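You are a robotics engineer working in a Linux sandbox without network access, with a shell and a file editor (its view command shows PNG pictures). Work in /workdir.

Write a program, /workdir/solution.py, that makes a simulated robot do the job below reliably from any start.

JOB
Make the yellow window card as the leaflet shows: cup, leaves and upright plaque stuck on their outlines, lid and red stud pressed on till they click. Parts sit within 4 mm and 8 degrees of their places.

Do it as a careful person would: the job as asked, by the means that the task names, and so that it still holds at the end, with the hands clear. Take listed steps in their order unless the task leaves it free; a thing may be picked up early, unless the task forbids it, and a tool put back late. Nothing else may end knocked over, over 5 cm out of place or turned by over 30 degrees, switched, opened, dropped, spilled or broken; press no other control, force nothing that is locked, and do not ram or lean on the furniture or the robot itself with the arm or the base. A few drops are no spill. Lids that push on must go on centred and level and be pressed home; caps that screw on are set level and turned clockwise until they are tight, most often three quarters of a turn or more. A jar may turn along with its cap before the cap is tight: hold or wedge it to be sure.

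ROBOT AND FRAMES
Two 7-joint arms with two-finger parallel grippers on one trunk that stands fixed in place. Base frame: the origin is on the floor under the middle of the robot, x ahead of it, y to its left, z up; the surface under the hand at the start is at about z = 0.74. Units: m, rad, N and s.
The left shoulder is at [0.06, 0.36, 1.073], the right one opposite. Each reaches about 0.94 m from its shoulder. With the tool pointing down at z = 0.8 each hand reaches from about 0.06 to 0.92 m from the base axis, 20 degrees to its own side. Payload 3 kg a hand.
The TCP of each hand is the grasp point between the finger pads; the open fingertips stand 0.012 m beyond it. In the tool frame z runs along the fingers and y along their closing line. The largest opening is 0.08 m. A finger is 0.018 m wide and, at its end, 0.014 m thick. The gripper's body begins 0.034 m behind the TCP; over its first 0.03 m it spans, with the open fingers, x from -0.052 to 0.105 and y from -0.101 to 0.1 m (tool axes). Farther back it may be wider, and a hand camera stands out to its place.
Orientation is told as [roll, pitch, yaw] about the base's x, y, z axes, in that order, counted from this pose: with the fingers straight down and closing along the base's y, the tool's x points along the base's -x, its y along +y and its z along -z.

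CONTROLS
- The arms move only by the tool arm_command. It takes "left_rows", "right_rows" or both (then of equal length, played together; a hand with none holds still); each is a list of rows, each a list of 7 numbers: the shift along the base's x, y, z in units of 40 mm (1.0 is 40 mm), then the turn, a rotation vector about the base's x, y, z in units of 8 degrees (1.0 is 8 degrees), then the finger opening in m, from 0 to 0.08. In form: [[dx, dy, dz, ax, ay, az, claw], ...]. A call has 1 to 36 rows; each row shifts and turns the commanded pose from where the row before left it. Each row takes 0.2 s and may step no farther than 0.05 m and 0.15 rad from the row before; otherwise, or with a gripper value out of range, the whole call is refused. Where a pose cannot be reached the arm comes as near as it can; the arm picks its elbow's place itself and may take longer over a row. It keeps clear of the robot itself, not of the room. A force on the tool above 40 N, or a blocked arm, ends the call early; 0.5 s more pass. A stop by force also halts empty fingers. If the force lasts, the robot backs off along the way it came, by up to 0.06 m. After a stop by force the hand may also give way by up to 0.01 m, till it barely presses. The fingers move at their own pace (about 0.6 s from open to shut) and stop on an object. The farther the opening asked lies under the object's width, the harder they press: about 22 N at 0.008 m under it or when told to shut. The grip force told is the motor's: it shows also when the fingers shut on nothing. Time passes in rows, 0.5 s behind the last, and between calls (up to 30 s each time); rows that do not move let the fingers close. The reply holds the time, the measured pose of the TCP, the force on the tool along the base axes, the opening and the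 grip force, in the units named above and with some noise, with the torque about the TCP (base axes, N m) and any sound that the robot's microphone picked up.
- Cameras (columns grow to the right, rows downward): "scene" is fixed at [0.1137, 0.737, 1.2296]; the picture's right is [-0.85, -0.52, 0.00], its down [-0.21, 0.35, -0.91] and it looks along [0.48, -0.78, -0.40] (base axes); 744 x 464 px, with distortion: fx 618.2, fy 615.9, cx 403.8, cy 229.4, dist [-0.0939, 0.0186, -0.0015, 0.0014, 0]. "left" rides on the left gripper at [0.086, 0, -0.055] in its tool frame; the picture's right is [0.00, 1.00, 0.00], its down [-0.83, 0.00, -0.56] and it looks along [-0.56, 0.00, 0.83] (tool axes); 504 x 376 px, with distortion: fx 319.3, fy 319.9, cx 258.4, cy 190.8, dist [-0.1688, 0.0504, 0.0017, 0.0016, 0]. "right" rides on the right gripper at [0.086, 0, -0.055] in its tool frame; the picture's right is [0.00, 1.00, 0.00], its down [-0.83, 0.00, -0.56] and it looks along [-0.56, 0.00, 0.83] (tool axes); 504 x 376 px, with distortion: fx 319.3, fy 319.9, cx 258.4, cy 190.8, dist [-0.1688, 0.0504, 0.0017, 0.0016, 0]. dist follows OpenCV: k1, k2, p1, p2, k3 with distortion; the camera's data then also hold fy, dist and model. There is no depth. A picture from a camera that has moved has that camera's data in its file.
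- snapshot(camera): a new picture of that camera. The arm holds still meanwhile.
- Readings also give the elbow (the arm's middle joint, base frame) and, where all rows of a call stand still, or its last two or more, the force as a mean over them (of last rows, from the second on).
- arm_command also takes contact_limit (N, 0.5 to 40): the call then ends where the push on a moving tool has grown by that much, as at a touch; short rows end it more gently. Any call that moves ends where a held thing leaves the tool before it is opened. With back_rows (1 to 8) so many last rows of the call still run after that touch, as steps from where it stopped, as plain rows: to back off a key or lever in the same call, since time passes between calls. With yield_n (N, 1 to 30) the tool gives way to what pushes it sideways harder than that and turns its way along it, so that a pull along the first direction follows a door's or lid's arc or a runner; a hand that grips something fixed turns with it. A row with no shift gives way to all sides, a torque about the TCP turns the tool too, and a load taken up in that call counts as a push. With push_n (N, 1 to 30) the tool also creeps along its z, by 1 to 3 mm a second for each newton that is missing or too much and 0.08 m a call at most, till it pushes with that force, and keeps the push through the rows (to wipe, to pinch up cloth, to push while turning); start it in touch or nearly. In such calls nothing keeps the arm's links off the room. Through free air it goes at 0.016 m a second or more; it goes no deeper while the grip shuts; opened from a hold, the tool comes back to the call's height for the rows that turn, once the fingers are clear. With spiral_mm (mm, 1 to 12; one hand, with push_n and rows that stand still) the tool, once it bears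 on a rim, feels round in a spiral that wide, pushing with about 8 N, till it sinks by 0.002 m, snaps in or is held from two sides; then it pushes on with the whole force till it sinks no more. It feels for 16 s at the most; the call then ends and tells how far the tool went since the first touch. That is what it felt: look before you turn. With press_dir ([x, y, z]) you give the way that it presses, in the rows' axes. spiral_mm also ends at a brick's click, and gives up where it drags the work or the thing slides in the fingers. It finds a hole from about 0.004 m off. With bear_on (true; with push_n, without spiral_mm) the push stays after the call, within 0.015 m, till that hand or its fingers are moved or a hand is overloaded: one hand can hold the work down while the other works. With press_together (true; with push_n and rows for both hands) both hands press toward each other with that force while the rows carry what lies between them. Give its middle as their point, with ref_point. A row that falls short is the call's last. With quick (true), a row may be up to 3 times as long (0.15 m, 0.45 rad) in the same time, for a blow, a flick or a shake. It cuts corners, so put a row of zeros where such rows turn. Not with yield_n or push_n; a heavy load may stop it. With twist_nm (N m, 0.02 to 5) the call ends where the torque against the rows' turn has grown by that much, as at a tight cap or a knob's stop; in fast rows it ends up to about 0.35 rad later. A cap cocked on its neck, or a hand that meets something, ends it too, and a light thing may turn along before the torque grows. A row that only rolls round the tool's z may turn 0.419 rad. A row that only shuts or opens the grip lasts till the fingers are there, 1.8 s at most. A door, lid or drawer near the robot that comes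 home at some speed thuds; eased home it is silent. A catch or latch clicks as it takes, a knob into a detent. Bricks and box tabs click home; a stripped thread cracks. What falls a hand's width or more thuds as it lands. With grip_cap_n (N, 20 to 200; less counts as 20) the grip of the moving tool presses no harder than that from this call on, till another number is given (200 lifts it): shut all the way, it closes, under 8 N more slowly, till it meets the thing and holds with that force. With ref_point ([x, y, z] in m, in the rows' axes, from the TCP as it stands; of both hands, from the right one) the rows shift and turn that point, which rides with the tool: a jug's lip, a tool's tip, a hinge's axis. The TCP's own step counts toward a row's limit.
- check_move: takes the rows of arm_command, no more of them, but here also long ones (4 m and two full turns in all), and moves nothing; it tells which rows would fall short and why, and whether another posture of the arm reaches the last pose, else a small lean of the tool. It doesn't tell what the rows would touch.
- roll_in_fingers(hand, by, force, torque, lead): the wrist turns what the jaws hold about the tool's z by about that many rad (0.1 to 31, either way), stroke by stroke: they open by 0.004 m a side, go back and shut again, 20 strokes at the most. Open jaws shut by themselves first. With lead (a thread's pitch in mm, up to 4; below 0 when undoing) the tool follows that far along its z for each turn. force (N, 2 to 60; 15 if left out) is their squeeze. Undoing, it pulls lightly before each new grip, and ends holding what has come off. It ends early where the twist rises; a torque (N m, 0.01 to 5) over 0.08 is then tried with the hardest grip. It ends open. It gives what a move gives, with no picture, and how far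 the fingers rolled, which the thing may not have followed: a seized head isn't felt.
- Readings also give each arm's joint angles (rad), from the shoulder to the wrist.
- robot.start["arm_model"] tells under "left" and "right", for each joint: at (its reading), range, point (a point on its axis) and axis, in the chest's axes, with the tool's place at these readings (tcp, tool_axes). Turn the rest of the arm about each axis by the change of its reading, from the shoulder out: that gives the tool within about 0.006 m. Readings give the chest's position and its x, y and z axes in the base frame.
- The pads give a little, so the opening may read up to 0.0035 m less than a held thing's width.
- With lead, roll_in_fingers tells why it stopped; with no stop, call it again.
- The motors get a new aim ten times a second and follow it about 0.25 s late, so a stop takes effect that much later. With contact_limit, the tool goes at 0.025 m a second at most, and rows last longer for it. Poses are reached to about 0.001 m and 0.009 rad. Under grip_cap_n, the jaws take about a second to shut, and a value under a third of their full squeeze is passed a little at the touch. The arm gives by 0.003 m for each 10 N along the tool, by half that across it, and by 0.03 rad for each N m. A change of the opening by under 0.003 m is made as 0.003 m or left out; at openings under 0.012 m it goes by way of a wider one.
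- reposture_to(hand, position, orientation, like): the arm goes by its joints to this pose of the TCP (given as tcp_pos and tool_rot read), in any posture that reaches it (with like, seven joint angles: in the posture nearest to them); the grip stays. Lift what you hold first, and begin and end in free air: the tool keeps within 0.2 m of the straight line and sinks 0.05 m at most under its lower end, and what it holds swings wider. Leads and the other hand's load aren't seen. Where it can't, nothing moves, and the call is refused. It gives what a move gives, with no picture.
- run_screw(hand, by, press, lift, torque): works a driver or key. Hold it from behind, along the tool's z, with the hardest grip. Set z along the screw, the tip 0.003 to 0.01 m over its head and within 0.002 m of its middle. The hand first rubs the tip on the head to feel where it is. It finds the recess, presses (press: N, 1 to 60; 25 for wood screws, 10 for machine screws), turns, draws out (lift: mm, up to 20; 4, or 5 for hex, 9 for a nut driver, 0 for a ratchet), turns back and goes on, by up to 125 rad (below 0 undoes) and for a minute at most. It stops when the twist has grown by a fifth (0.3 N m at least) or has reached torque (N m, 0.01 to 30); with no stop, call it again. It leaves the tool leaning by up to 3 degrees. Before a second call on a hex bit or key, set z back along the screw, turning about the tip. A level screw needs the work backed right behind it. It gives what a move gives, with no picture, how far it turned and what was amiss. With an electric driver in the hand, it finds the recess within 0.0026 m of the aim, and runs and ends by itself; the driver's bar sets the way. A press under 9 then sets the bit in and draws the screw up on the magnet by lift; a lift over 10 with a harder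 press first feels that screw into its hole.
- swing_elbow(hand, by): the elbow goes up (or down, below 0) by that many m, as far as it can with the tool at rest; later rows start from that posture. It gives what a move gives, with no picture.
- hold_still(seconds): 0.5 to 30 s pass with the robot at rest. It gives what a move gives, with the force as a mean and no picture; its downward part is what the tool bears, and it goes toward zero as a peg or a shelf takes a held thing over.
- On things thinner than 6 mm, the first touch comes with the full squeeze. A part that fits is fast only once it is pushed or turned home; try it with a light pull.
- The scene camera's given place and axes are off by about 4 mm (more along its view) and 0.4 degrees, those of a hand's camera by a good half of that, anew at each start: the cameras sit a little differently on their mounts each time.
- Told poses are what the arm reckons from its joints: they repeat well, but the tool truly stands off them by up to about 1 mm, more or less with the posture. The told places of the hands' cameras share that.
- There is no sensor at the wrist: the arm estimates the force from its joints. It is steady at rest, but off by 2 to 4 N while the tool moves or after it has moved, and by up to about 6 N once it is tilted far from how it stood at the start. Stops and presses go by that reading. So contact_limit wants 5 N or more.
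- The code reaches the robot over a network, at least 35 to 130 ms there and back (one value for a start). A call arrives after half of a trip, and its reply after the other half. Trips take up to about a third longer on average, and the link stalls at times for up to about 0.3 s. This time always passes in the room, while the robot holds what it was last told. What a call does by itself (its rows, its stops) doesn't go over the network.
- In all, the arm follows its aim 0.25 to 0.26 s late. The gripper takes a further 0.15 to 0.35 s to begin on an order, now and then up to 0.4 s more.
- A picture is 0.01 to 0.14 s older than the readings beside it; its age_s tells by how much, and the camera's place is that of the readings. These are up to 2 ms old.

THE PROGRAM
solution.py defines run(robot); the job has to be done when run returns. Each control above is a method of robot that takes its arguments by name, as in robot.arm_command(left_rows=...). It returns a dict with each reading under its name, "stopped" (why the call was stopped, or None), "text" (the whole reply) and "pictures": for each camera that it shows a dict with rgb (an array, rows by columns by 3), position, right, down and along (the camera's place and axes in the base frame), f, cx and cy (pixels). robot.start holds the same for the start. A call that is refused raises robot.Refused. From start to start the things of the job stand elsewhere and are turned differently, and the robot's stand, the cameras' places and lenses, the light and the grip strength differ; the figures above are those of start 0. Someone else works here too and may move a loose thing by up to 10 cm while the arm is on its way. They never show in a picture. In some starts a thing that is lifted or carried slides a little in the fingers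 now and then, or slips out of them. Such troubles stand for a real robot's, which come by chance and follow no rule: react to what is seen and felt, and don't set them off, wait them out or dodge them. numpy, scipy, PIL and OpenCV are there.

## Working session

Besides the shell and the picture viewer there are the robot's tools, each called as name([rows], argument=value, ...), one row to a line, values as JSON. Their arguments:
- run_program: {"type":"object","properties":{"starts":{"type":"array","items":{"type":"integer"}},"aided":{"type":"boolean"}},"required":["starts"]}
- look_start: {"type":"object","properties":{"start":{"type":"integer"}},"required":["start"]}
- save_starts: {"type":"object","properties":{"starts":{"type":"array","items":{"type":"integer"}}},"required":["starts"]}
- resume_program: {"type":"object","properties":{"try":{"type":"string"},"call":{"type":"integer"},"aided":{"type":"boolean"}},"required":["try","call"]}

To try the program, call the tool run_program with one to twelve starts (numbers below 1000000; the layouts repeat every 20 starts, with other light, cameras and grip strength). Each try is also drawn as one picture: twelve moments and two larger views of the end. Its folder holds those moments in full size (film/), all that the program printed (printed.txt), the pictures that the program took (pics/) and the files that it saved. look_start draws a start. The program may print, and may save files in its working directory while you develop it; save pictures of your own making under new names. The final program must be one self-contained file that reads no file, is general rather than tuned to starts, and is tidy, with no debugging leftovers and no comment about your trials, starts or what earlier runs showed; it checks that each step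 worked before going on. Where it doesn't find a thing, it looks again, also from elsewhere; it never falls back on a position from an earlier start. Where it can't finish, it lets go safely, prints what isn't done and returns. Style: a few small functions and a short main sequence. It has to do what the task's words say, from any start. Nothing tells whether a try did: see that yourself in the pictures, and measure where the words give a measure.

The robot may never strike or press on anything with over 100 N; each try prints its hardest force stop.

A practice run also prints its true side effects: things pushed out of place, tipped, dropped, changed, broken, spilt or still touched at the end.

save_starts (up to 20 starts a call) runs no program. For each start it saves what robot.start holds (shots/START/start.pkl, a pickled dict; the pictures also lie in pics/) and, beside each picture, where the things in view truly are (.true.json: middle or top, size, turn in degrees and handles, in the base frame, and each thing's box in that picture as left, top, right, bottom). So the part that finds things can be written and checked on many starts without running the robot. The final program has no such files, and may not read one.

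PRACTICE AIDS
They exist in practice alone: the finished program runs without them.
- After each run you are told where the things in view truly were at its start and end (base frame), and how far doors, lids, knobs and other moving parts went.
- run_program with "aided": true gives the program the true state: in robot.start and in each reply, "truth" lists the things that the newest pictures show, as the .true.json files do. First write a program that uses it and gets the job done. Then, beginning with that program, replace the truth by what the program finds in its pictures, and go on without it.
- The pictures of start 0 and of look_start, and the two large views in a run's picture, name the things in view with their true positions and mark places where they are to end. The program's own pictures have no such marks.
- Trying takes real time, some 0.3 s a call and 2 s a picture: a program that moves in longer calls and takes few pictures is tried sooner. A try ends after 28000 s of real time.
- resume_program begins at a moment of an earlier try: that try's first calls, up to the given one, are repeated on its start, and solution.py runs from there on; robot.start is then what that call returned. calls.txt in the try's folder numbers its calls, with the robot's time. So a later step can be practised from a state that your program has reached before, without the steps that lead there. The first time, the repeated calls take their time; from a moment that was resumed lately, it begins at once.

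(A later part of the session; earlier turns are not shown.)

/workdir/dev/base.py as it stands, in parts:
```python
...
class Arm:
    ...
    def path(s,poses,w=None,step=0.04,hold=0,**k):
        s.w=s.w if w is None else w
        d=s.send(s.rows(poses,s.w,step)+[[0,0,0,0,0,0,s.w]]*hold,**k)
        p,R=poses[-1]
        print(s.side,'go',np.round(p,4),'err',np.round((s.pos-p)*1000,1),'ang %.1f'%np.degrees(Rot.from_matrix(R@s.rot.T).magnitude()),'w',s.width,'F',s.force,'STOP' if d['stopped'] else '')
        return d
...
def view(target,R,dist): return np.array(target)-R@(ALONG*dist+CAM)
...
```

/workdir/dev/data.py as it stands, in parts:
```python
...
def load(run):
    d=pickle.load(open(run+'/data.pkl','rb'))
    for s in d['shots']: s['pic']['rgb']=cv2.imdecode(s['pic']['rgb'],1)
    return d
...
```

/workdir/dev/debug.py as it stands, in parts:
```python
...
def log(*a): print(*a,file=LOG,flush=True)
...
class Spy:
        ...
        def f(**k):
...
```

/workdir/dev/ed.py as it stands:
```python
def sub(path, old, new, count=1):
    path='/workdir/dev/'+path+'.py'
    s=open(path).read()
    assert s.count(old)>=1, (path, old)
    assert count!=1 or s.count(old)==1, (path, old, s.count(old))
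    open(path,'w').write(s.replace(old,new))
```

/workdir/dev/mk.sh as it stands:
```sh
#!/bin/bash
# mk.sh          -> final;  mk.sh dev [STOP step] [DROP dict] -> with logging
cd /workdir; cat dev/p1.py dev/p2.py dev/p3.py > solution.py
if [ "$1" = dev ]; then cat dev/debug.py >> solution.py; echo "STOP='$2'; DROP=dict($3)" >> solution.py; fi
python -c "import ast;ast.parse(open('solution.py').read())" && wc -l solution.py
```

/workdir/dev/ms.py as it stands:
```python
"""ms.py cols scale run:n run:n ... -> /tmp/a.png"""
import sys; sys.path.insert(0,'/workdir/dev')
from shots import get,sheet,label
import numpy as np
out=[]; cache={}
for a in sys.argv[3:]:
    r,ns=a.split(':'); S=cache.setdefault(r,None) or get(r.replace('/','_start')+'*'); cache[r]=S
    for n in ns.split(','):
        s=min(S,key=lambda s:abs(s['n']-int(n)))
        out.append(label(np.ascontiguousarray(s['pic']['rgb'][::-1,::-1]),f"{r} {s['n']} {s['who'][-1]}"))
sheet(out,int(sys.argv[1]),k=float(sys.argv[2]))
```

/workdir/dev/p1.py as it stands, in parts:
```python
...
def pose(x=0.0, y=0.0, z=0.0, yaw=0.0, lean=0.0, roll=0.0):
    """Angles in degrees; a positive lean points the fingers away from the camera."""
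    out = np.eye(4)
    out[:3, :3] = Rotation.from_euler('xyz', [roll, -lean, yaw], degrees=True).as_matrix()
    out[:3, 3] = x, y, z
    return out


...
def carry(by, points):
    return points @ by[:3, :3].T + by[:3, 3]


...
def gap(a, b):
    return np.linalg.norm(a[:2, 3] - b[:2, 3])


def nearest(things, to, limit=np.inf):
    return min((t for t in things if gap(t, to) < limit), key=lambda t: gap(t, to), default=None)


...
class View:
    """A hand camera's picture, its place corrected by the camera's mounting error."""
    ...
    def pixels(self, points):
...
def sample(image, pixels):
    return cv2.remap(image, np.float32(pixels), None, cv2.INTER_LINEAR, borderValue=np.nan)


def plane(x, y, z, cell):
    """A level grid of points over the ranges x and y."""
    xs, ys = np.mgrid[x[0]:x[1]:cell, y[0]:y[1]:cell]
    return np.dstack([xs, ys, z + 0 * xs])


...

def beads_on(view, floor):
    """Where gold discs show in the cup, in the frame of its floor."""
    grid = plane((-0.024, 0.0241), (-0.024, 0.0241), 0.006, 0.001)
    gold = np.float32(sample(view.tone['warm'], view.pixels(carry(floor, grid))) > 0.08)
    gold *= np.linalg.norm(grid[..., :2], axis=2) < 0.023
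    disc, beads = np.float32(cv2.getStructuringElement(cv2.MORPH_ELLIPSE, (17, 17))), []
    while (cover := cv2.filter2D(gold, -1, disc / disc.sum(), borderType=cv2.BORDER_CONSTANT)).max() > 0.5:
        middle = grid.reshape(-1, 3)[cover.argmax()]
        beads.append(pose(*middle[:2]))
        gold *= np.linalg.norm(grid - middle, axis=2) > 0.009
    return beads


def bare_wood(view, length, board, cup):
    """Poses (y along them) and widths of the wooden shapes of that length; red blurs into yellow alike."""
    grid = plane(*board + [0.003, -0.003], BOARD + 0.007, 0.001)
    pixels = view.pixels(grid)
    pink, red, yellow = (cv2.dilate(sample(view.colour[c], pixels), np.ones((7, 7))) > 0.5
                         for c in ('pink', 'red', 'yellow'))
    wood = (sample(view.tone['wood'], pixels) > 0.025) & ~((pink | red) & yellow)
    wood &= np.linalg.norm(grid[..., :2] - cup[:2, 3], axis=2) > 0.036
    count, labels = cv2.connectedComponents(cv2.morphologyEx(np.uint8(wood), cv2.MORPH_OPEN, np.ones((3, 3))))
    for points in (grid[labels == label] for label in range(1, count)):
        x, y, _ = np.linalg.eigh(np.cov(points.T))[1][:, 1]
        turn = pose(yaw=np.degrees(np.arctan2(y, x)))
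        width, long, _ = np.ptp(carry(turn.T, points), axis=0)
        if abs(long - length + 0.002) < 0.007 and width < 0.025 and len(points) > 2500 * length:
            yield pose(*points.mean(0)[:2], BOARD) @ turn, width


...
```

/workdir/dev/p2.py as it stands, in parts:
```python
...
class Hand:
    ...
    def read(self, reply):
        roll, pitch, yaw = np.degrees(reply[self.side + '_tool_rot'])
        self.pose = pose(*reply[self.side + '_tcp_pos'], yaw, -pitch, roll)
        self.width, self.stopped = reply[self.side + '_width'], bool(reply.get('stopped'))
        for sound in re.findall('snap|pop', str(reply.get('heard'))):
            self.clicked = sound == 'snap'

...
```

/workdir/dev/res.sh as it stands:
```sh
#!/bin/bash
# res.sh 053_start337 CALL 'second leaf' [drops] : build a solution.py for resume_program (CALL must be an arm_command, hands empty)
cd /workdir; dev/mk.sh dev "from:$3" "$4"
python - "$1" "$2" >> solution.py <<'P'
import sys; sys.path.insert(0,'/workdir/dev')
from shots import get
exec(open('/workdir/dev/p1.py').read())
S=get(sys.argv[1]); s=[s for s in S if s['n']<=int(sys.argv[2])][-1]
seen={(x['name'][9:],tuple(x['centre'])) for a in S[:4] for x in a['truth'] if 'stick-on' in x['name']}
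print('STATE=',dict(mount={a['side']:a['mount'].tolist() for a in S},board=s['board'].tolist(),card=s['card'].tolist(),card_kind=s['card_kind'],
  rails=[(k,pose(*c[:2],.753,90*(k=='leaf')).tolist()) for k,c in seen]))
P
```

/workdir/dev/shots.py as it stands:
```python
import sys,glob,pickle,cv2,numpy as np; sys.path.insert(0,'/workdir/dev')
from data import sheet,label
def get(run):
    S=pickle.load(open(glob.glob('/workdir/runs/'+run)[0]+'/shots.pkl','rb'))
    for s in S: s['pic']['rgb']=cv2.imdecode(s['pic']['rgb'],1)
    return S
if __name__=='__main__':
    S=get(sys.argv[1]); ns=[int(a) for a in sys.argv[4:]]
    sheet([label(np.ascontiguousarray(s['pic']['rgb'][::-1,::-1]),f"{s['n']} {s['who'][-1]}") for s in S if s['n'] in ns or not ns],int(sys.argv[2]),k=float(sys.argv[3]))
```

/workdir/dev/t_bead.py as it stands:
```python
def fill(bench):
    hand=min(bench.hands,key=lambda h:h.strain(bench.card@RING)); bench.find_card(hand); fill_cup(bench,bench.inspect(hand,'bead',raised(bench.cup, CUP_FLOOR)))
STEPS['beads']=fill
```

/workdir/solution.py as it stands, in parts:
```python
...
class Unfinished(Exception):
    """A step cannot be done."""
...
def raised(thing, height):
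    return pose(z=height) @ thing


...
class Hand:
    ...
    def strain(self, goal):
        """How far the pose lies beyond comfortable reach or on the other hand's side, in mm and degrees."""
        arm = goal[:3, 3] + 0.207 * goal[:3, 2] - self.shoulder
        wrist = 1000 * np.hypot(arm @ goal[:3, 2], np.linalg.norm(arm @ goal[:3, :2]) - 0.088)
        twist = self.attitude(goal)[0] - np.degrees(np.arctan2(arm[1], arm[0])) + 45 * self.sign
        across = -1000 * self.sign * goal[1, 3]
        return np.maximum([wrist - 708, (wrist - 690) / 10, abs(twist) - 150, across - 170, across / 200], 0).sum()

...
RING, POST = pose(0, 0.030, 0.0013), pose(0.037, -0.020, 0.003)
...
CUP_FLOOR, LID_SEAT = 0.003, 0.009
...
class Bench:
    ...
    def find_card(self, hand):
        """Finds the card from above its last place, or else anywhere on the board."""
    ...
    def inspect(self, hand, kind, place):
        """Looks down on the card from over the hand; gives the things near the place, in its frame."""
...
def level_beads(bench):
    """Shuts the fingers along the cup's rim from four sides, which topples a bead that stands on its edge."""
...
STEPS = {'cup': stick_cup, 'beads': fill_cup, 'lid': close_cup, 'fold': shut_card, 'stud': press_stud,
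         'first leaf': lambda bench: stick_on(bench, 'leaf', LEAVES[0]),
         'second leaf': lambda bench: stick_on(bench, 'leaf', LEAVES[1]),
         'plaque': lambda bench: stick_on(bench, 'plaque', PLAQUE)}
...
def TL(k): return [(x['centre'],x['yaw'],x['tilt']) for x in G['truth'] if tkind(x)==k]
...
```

```bash
cd /workdir; grep -H "FLIP\|MISSED\|STOPTEXT" runs/085*/log.txt | cut -c6-130; grep "inspect bead" runs/085_start275/log.txt | cut -c1-220; N=$(grep "inspect bead" runs/085_start275/log.txt | awk '{print $1}' | paste -sd,); python dev/ms.py 3 1 085/275:$N | tail -1
```

```text
085_start275/log.txt:84 STOPTEXT stopped in row 4 (left hand): the held thing left the tool; the commanded pose is now the me
085_start278/log.txt:305 STOPTEXT stopped in row 5 (right hand): the held thing left the tool; the commanded pose is now the 
085_start281/log.txt:301 STOPTEXT stopped in row 6 (right hand): the held thing left the tool; the commanded pose is now the 
67 inspect bead 0.62 [-11.0 0.0 0.0][0.0 -0.0 0.0]Terr[1.3 0.3 0.6] yaw153.0 tilt0
90 inspect bead 0.97 [3.0 -5.0 0.0][0.0 -0.0 0.0]Terr[-0.0 0.1 0.9] yaw139.0 tilt180 [-12.0 0.0 0.0][0.0 -0.0 0.0]Terr[1.1 0.8 0.7] yaw152.0 tilt0
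111 inspect bead 0.6 [-3.0 2.0 0.0][0.0 -0.0 0.0]Terr[-9.7 1.8 0.7] yaw139.0 tilt180 [5.0 -7.0 0.0][0.0 -0.0 0.0]Terr[2.2 -0.3 0.8] yaw139.0 tilt180
```

View /tmp/a.png

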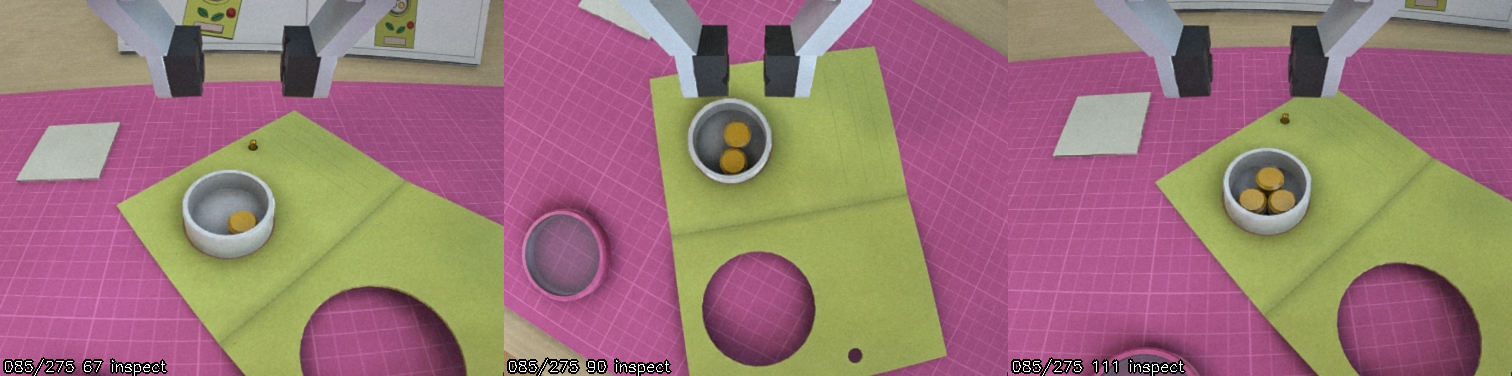

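```bash
cd /workdir; cat > dev/bon.py <<'E'
import sys,glob,time,pickle,os; sys.path.insert(0,'/workdir/dev')
exec(open('/workdir/dev/p1.py').read())
if not os.path.exists('/tmp/bon.pkl'):
    D=[]
    for r in sorted(glob.glob('/workdir/runs/0[3-9]*/shots.pkl')):
        for s in pickle.load(open(r,'rb')):
            if s['who'][-1]=='inspect' and s['who'][0] in('fill_cup','fill','level_beads','comb_beads') and s['truth']:
                c=[x for x in s['truth'] if x['name']=='shaker cup']
                if c: s['run']=r[14:26]; s['cup']=c[0]['centre']; D.append(s)
    pickle.dump(D,open('/tmp/bon.pkl','wb'))
D=pickle.load(open('/tmp/bon.pkl','rb'))
def new(view,floor,z,th,sep,lim):
    grid = plane((-0.024, 0.0241), (-0.024, 0.0241), z, 0.001)
    gold = np.float32(sample(view.tone['warm'], view.pixels(carry(floor, grid))) > 0.08)
    gold *= np.linalg.norm(grid[..., :2], axis=2) < 0.023
    disc = np.float32(cv2.getStructuringElement(cv2.MORPH_ELLIPSE, (15, 15)))
    gain = cv2.filter2D(gold, -1, disc / disc.sum(), borderType=cv2.BORDER_CONSTANT)[::2, ::2] - th
    spots=grid[::2,::2,:2]; keep=(gain>0)&(np.linalg.norm(spots,axis=2)<lim)
    spots,gain=np.vstack([spots[keep],[[1,0],[2,0],[3,0]]]),np.r_[gain[keep],0,0,0]
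    apart=np.linalg.norm(spots[:,None]-spots,axis=2)>sep
    total=(gain[:,None,None]+gain[:,None]+gain)*(apart[:,:,None]&apart[:,None]&apart)
    return [pose(*spots[i]) for i in np.unravel_index(total.argmax(),total.shape) if gain[i]>0]
V=[]
rng=np.random.default_rng(0)
for s in D:
    p=dict(s['pic']); p['rgb']=cv2.imdecode(p['rgb'],1); v=View(p,s['mount']); v.tone={'warm':v.tone['warm']}; v.colour=None
    floor=pose(*(np.array(s['cup'][:2])+rng.normal(size=2)*.0008),.7548+rng.normal()*.0007,rng.uniform(0,360))
    T=[pose(*x['centre']) for x in s['truth'] if 'bead' in x['name'] and gap(pose(*x['centre']),floor)<.02]
    V.append((s,v,floor,T))
print(len(V))
def ev(f,name):
    bad=[];err=[]
    for s,v,floor,T in V:
        B=f(v,floor)
        if len(B)!=len(T): bad.append((s['run'],s['n'],len(T),len(B)))
        else: err+=[1000*gap(floor@b,nearest(T,floor@b)) for b in B]
    print(name,len(bad),np.percentile(err,[50,95,100]).round(1),bad[:6])
ev(beads_on,'old')
for a in eval(sys.argv[1]): ev(lambda v,f:new(v,f,*a),a)
E
time python dev/bon.py "[(.006,.5,.014,.017),(.006,.6,.014,.017),(.008,.5,.014,.017),(.008,.6,.014,.017),(.008,.7,.014,.017),(.007,.55,.012,.017),(.007,.4,.014,.017)]"
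```

```text
493
old 4 [ 1.4  3.3 11.3] [('038_start211', 102, 3, 2), ('051_start301', 104, 1, 2), ('051_start313', 105, 3, 2), ('078_start385', 29, 2, 3)]
(0.006, 0.5, 0.014, 0.017) 3 [ 1.7  3.6 13.4] [('036_start207', 75, 2, 3), ('051_start301', 104, 1, 2), ('078_start385', 38, 2, 3)]
(0.006, 0.6, 0.014, 0.017) 1 [ 1.7  3.6 13.4] [('051_start301', 104, 1, 2)]
(0.008, 0.5, 0.014, 0.017) 4 [ 1.4  3.2 11.5] [('036_start207', 75, 2, 3), ('051_start301', 104, 1, 2), ('078_start385', 38, 2, 3), ('078_start385', 47, 2, 3)]
(0.008, 0.6, 0.014, 0.017) 3 [1.4 3.2 8.4] [('038_start211', 102, 3, 2), ('051_start301', 104, 1, 2), ('078_start385', 38, 2, 3)]
(0.008, 0.7, 0.014, 0.017) 3 [1.4 3.2 8.7] [('038_start211', 102, 3, 2), ('051_start301', 104, 1, 2), ('051_start313', 107, 3, 2)]
(0.007, 0.55, 0.012, 0.017) 30 [ 1.5  3.2 11.9] [('036_start207', 75, 2, 3), ('037_start202', 80, 2, 3), ('037_start207', 80, 2, 3), ('039_start228', 80, 2, 3), ('039_start234', 92, 2, 3), ('041_start241', 103, 2, 3)]
(0.007, 0.4, 0.014, 0.017) 9 [ 1.5  3.2 13.4] [('036_start207', 75, 2, 3), ('037_start207', 80, 2, 3), ('041_start241', 103, 2, 3), ('051_start301', 104, 1, 2), ('068_start378', 86, 2, 3), ('076_start385', 20, 2, 3)]
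real	0m22.787s
user	0m19.825s
sys	0m3.089s
```

```bash
cd /workdir; python - <<'E'
import sys; sys.path.insert(0,'dev')
s=open('dev/p1.py').read()
a=s.index('def beads_on'); b=s.index('def bare_wood')
s=s[:a]+'''def beads_on(view, floor):
    """Where beads lie, in the frame of the cup's floor: up to three discs, apart, that cover the most gold."""
    grid = plane((-0.024, 0.0241), (-0.024, 0.0241), 0.0065, 0.001)
    radius = np.linalg.norm(grid[..., :2], axis=2)
    gold = np.float32((sample(view.tone['warm'], view.pixels(carry(floor, grid))) > 0.08) & (radius < 0.023))
    disc = np.float32(cv2.getStructuringElement(cv2.MORPH_ELLIPSE, (15, 15)))
    gain = (cv2.filter2D(gold, -1, disc / disc.sum()) - 0.6)[::2, ::2] * (radius[::2, ::2] < 0.017)
    spots, gain = np.vstack([grid[::2, ::2][gain > 0], np.eye(3)]), np.r_[gain[gain > 0], 0, 0, 0]
    apart = np.linalg.norm(spots[:, None] - spots, axis=2) > 0.0145
    total = (gain[:, None, None] + gain[:, None] + gain) * (apart[:, :, None] & apart[:, None] & apart)
    return [pose(*spots[at, :2]) for at in np.unravel_index(total.argmax(), total.shape) if gain[at] > 0]


'''+s[b:]
open('dev/p1.py','w').write(s)
E
for seed in 1 2 3; do sed -i "s/default_rng([0-9])/default_rng($seed)/" dev/bon.py; python dev/bon.py "[(.006,.6,.0138,.017),(.0065,.62,.0138,.017)]" | cut -c1-220; done; grep "inspect bead" runs/051_start301/log.txt | cut -c1-200
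```

```text
493
old 2 [1.6 3.4 9.6] [('038_start211', 102, 3, 2), ('051_start313', 107, 2, 3)]
(0.006, 0.6, 0.0138, 0.017) 1 [ 1.7  3.6 11.6] [('051_start313', 107, 2, 3)]
(0.0065, 0.62, 0.0138, 0.017) 2 [1.6 3.4 9.6] [('038_start211', 102, 3, 2), ('051_start313', 107, 2, 3)]
493
old 2 [ 1.6  3.4 12.2] [('038_start211', 102, 3, 2), ('051_start301', 104, 1, 2)]
(0.006, 0.6, 0.0138, 0.017) 3 [ 1.7  3.6 10.1] [('038_start211', 102, 3, 2), ('051_start301', 104, 1, 2), ('051_start313', 105, 2, 3)]
(0.0065, 0.62, 0.0138, 0.017) 3 [ 1.6  3.4 10.1] [('038_start211', 102, 3, 2), ('051_start301', 104, 1, 2), ('051_start313', 105, 2, 3)]
493
old 2 [ 1.5  3.3 10.5] [('038_start211', 102, 3, 2), ('051_start301', 104, 1, 2)]
(0.006, 0.6, 0.0138, 0.017) 3 [ 1.7  3.7 12. ] [('051_start301', 104, 1, 2), ('051_start313', 105, 2, 3), ('051_start313', 107, 2, 3)]
(0.0065, 0.62, 0.0138, 0.017) 3 [ 1.6  3.4 10.5] [('038_start211', 102, 3, 2), ('051_start301', 104, 1, 2), ('051_start313', 105, 2, 3)]
55 inspect bead 1.0 [8.0 4.0 0.0][0.0 -0.0 0.0]Terr[0.5 -0.3 1.2] yaw-154.0 tilt180
63 inspect bead 0.68 [8.0 4.0 0.0][0.0 -0.0 0.0]Terr[0.6 0.3 1.0] yaw-154.0 tilt180
84 inspect bead 0.65 [8.0 4.0 0.0][0.0 -0.0 0.0]Terr[0.6 0.2 1.2] yaw-154.0 tilt180
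86 inspect bead 0.53 [8.0 4.0 0.0][0.0 -0.0 0.0]Terr[0.5 0.2 1.3] yaw-154.0 tilt180
104 inspect bead 0.68 [8.0 4.0 0.0][0.0 -0.0 0.0]Terr[0.7 0.6 1.2] yaw-154.0 tilt180 [-12.0 -10.0 0.0][0.0 -0.0 0.0]Terr[8.0 0.4 -11.9] yaw-69.0 tilt0
112 inspect bead 0.0 [7.0 4.0 0.0][0.0 -0.0 0.0]Terr[-0.5 0.3 1.2] yaw-154.0 tilt180
133 inspect bead 0.6 [7.0 4.0 0.0][0.0 -0.0 0.0]Terr[-0.6 0.1 1.2] yaw-154.0 tilt180 [-10.0 -5.0 0.0][0.0 -0.0 0.0]Terr[0.8 0.6 1.1] yaw137.0 tilt0
```

```bash
cd /workdir; python dev/ms.py 3 1 038/211:102 051/313:105 051/301:104 | tail -1;  grep "inspect bead" runs/038_start211/log.txt runs/051_start313/log.txt | cut -c1-260 | sed 's/\[0.0 -0.0 0.0\]//g' | tail -12
```

```text
runs/038_start211/log.txt:59 inspect bead 0.72 [-10.7 0.2 0.1][-150.0 0.0 0.0]Terr[-0.4 0.7 1.9] yaw151.0 tilt0
runs/038_start211/log.txt:80 inspect bead 0.93 [-10.5 0.0 0.1][-150.0 -0.0 0.0]Terr[-0.4 0.4 1.9] yaw151.0 tilt0
runs/038_start211/log.txt:102 inspect bead 0.82 [-10.4 0.4 0.0][150.0 -0.0 -0.0]Terr[-1.5 -0.6 1.7] yaw151.0 tilt0 [4.6 10.4 -0.1][60.0 -0.0 0.0]Terr[6.4 -0.5 1.7] yaw-157.0 tilt0
runs/051_start313/log.txt:55 inspect bead 0.65 [-4.0 -5.0 0.0]Terr[0.9 -0.6 1.4] yaw-85.0 tilt0
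runs/051_start313/log.txt:63 inspect bead 0.65 [-4.0 -5.0 0.0]Terr[0.6 0.5 1.4] yaw-85.0 tilt0
runs/051_start313/log.txt:80 inspect bead 0.17 [-4.0 -5.0 0.0]Terr[0.4 0.1 1.6] yaw-85.0 tilt0 [6.0 7.0 0.0]Terr[1.8 -1.2 1.7] yaw4.0 tilt0
runs/051_start313/log.txt:88 inspect bead 0.7 [-4.0 -5.0 0.0]Terr[0.6 0.4 1.4] yaw-85.0 tilt0 [6.0 7.0 0.0]Terr[1.0 -0.9 1.5] yaw4.0 tilt0
runs/051_start313/log.txt:105 inspect bead 0.28 [-4.0 -5.0 0.0]Terr[0.8 0.2 1.6] yaw-85.0 tilt0 [3.0 11.0 0.0]Terr[-2.2 -4.7 1.7] yaw4.0 tilt0
runs/051_start313/log.txt:107 inspect bead 0.38 [-4.0 -5.0 0.0]Terr[0.7 0.3 1.7] yaw-85.0 tilt0 [3.0 11.0 0.0]Terr[-2.3 -4.7 1.8] yaw4.0 tilt0
```

View /tmp/a.png

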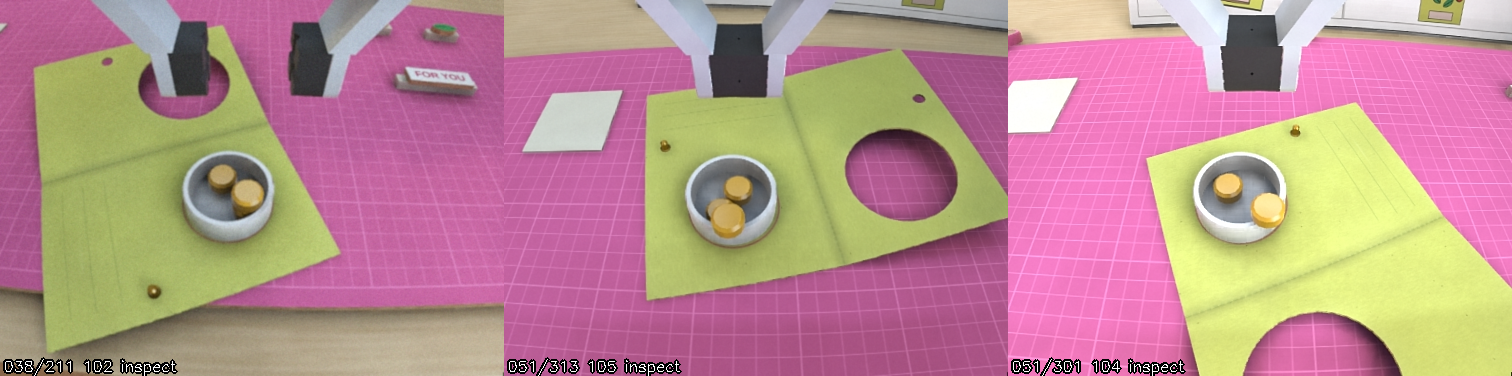

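```bash
cd /workdir; python - <<'E'
import sys; sys.path.insert(0,'dev')
from ed import sub
sub('p3','def fill_cup(bench, beads=()):','def add_beads(bench, beads=()):')
sub('p3','''    """Shuts the fingers along the cup's rim from four sides, which topples a bead that stands on its edge."""''','''    """Shuts the fingers along the cup's rim from four sides, which topples a bead that stands proud."""''')
sub('p3','''    fill_cup(bench, beads)
''','''    add_beads(bench, beads)


def fill_cup(bench):
    try:
        add_beads(bench)
    except Unfinished:  # a missing bead may lie on another one or on the rim
        level_beads(bench)
''')
E
sed -i 's/fill_cup(bench,bench/add_beads(bench,bench/' dev/t_bead.py; sed -i "s/in('fill_cup',/in('fill_cup','add_beads',/" dev/bon.py
sed -n '99,103p' runs/038_start211/calls.txt; sed -n '102,108p' runs/051_start313/calls.txt; dev/res.sh 038_start211 102 beads; cat >> solution.py <<'E'
def fill(bench):
    hand=min(bench.hands,key=lambda h:h.strain(bench.card@RING)); bench.find_card(hand); bs=bench.inspect(hand,'bead',raised(bench.cup, CUP_FLOOR)); print(len(bs),TL('bead'))
    level_beads(bench); print(TL('bead')); raise Unfinished('done')
STEPS['beads']=fill
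E
```

```text
99 148.8 s arm_command
100 150.2 s arm_command
101 151.4 s arm_command
102 151.5 s snapshot
103 154.9 s arm_command
102 145.3 s arm_command
103 145.4 s snapshot
104 146.6 s arm_command
105 146.7 s snapshot
106 147.8 s arm_command
107 147.9 s snapshot
108 151.2 s arm_command
1345 solution.py
```

resume_program(try="038_start211", call=101, aided=true)

```text
start 211: the program ran to its end; ended at 260 s after 65 calls; force stops 0; side effects: none; picture: runs/086_start211/film.png
truly, at the start (base frame, m): yellow window card middle [0.577, -0.082, 0.754], turned -158.0 degrees; shaker cup middle [0.692, 0.106, 0.758], turned -53.0 degrees; gold shaker bead middle [0.805, 0.28, 0.754], turned -160.0 degrees; gold shaker bead middle [0.584, 0.23, 0.754], turned 148.0 degrees; gold shaker bead middle [0.538, 0.048, 0.754], turned -154.0 degrees; stick-on leaf middle [0.78, -0.235, 0.761], turned -90.0 degrees; stick-on leaf middle [0.78, -0.305, 0.761], turned -90.0 degrees; stick-on plaque middle [0.7, -0.27, 0.761], turned -90.0 degrees; shaker lid middle [0.603, 0.317, 0.755], turned 24.0 degrees; red press stud middle [0.582, 0.065, 0.755], turned 153.0 degrees; yellow window card cover middle [0.665, -0.037, 0.76], turned to 11.0 degrees (shut 180.0, open 0.0); pink project board middle [0.69, -0.035, 0.749], turned -90.0 degrees
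truly, at the end (base frame, m): yellow window card middle [0.578, -0.083, 0.754], turned -158.0 degrees; shaker cup middle [0.589, -0.111, 0.76], turned -50.0 degrees; gold shaker bead middle [0.595, -0.122, 0.759], turned -172.0 degrees; gold shaker bead middle [0.599, -0.106, 0.759], turned 155.0 degrees; gold shaker bead middle [0.581, -0.112, 0.759], turned -98.0 degrees; stick-on leaf middle [0.78, -0.235, 0.761], turned -90.0 degrees; stick-on leaf middle [0.78, -0.305, 0.761], turned -90.0 degrees; stick-on plaque middle [0.7, -0.27, 0.761], turned -90.0 degrees; shaker lid middle [0.603, 0.317, 0.755], turned 24.0 degrees; red press stud middle [0.582, 0.065, 0.755], turned 153.0 degrees
truly, parts that move: yellow window card cover turns from 180 (shut) to 0 (open) degrees: 11 at the start, 10.9 to 11 on the way, 11 at the end
2 [([0.579, -0.121, 0.759], -157.0, 0), ([0.597, -0.106, 0.759], 151.0, 0), ([0.581, -0.121, 0.768], -152.0, 0)]
[([0.595, -0.122, 0.759], -172.0, 0), ([0.599, -0.106, 0.759], 155.0, 0), ([0.581, -0.112, 0.759], -98.0, 0)]
Not done: beads, lid, fold, stud, first leaf, second leaf, plaque (done).
```

```bash
cd /workdir; python - <<'E'
import glob,re,collections
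n=0;C=collections.Counter()
for f in sorted(glob.glob('/workdir/runs/0[3-9]*/log.txt')):
    t=open(f).read()
    if 'DROP' in t or '=== step cup' not in t: continue
    n+=1; step=None; g=None
    for l in t.split('\n'):
        if '=== step' in l: step=l.split('step ')[1]
        if ' grasp ' in l: g=l
        if 'the held thing left' in l and 'STOPTEXT' not in l or ('left the t' in l and 'STOPTEXT' not in l):
            C[step]+=1
            print(f[14:26],step,l.split()[0],re.search(r'row \d+',l)[0],re.search(r'z [\d.]+',l)[0],g and g.split()[0],end=' | ')
print(n,C)
E
```

```text
036_start202 second leaf 228 row 6 z 0.8222 227 | 037_start206 plaque 255 row 9 z 0.8389 254 | 038_start209 first leaf 256 row 3 z 0.8065 255 | 038_start210 beads 95 row 8 z 0.8412 94 | 038_start210 stud 250 row 6 z 0.826 249 | 038_start210 first leaf 291 row 4 z 0.8204 290 | 038_start212 fold 159 row 4 z 0.8114 144 | 039_start231 fold 146 row 4 z 0.7985 111 | 039_start232 plaque 276 row 4 z 0.826 275 | 039_start236 beads 89 row 4 z 0.8296 88 | 039_start236 second leaf 248 row 5 z 0.7825 245 | 046_start309 cup 17 row 13 z 0.9227 None | 047_start309 cup 17 row 12 z 0.9159 None | 048_start307 cup 91 row 4 z 0.7995 None | 049_start307 cup 43 row 1 z 0.808 None | 050_start307 cup 117 row 9 z 0.8122 None | 050_start309 cup 17 row 12 z 0.9204 None | 052_start326 cup 21 row 4 z 0.8028 None | 052_start328 beads 46 row 4 z 0.8011 19 | 052_start328 plaque 271 row 5 z 0.8072 270 | 053_start333 lid 110 row 4 z 0.8208 109 | 053_start333 second leaf 272 row 11 z 0.8073 271 | 053_start337 lid 109 row 4 z 0.7996 88 | 053_start337 second leaf 244 row 16 z 0.8063 243 | 053_start341 stud 200 row 4 z 0.8014 146 | 053_start341 first leaf 236 row 5 z 0.8073 235 | 053_start343 second leaf 256 row 7 z 0.771 250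 | 054_start335 cup 34 row 6 z 0.8064 33 | 066_start360 lid 122 row 6 z 0.822 121 | 066_start360 lid 149 row 4 z 0.8187 148 | 066_start360 lid 176 row 6 z 0.8262 175 | 066_start361 first leaf 248 row 4 z 0.8086 214 | 066_start362 first leaf 265 row 5 z 0.8055 264 | 066_start368 stud 192 row 19 z 0.8096 191 | 066_start368 stud 266 row 11 z 0.8101 265 | 066_start368 second leaf 385 row 5 z 0.8062 384 | 067_start361 second leaf 270 row 11 z 0.8056 269 | 068_start373 beads 53 row 7 z 0.8192 52 | 068_start376 stud 192 row 15 z 0.809 191 | 068_start383 first leaf 234 row 8 z 0.8059 233 | 068_start386 stud 192 row 12 z 0.8083 191 | 083_start262 fold 153 row 4 z 0.8106 117 | 083_start262 second leaf 285 row 15 z 0.8062 284 | 083_start274 lid 118 row 4 z 0.8158 117 | 085_start275 beads 84 row 4 z 0.782 76 | 085_start278 plaque 305 row 5 z 0.8063 304 | 085_start281 plaque 301 row 6 z 0.807 300 | 131 Counter({'second leaf': 8, 'cup': 8, 'first leaf': 6, 'stud': 6, 'lid': 6, 'plaque': 5, 'beads': 5, 'fold': 3})
```

```bash
cd /workdir; dev/mk.sh dev
```

```text
1345 solution.py
```

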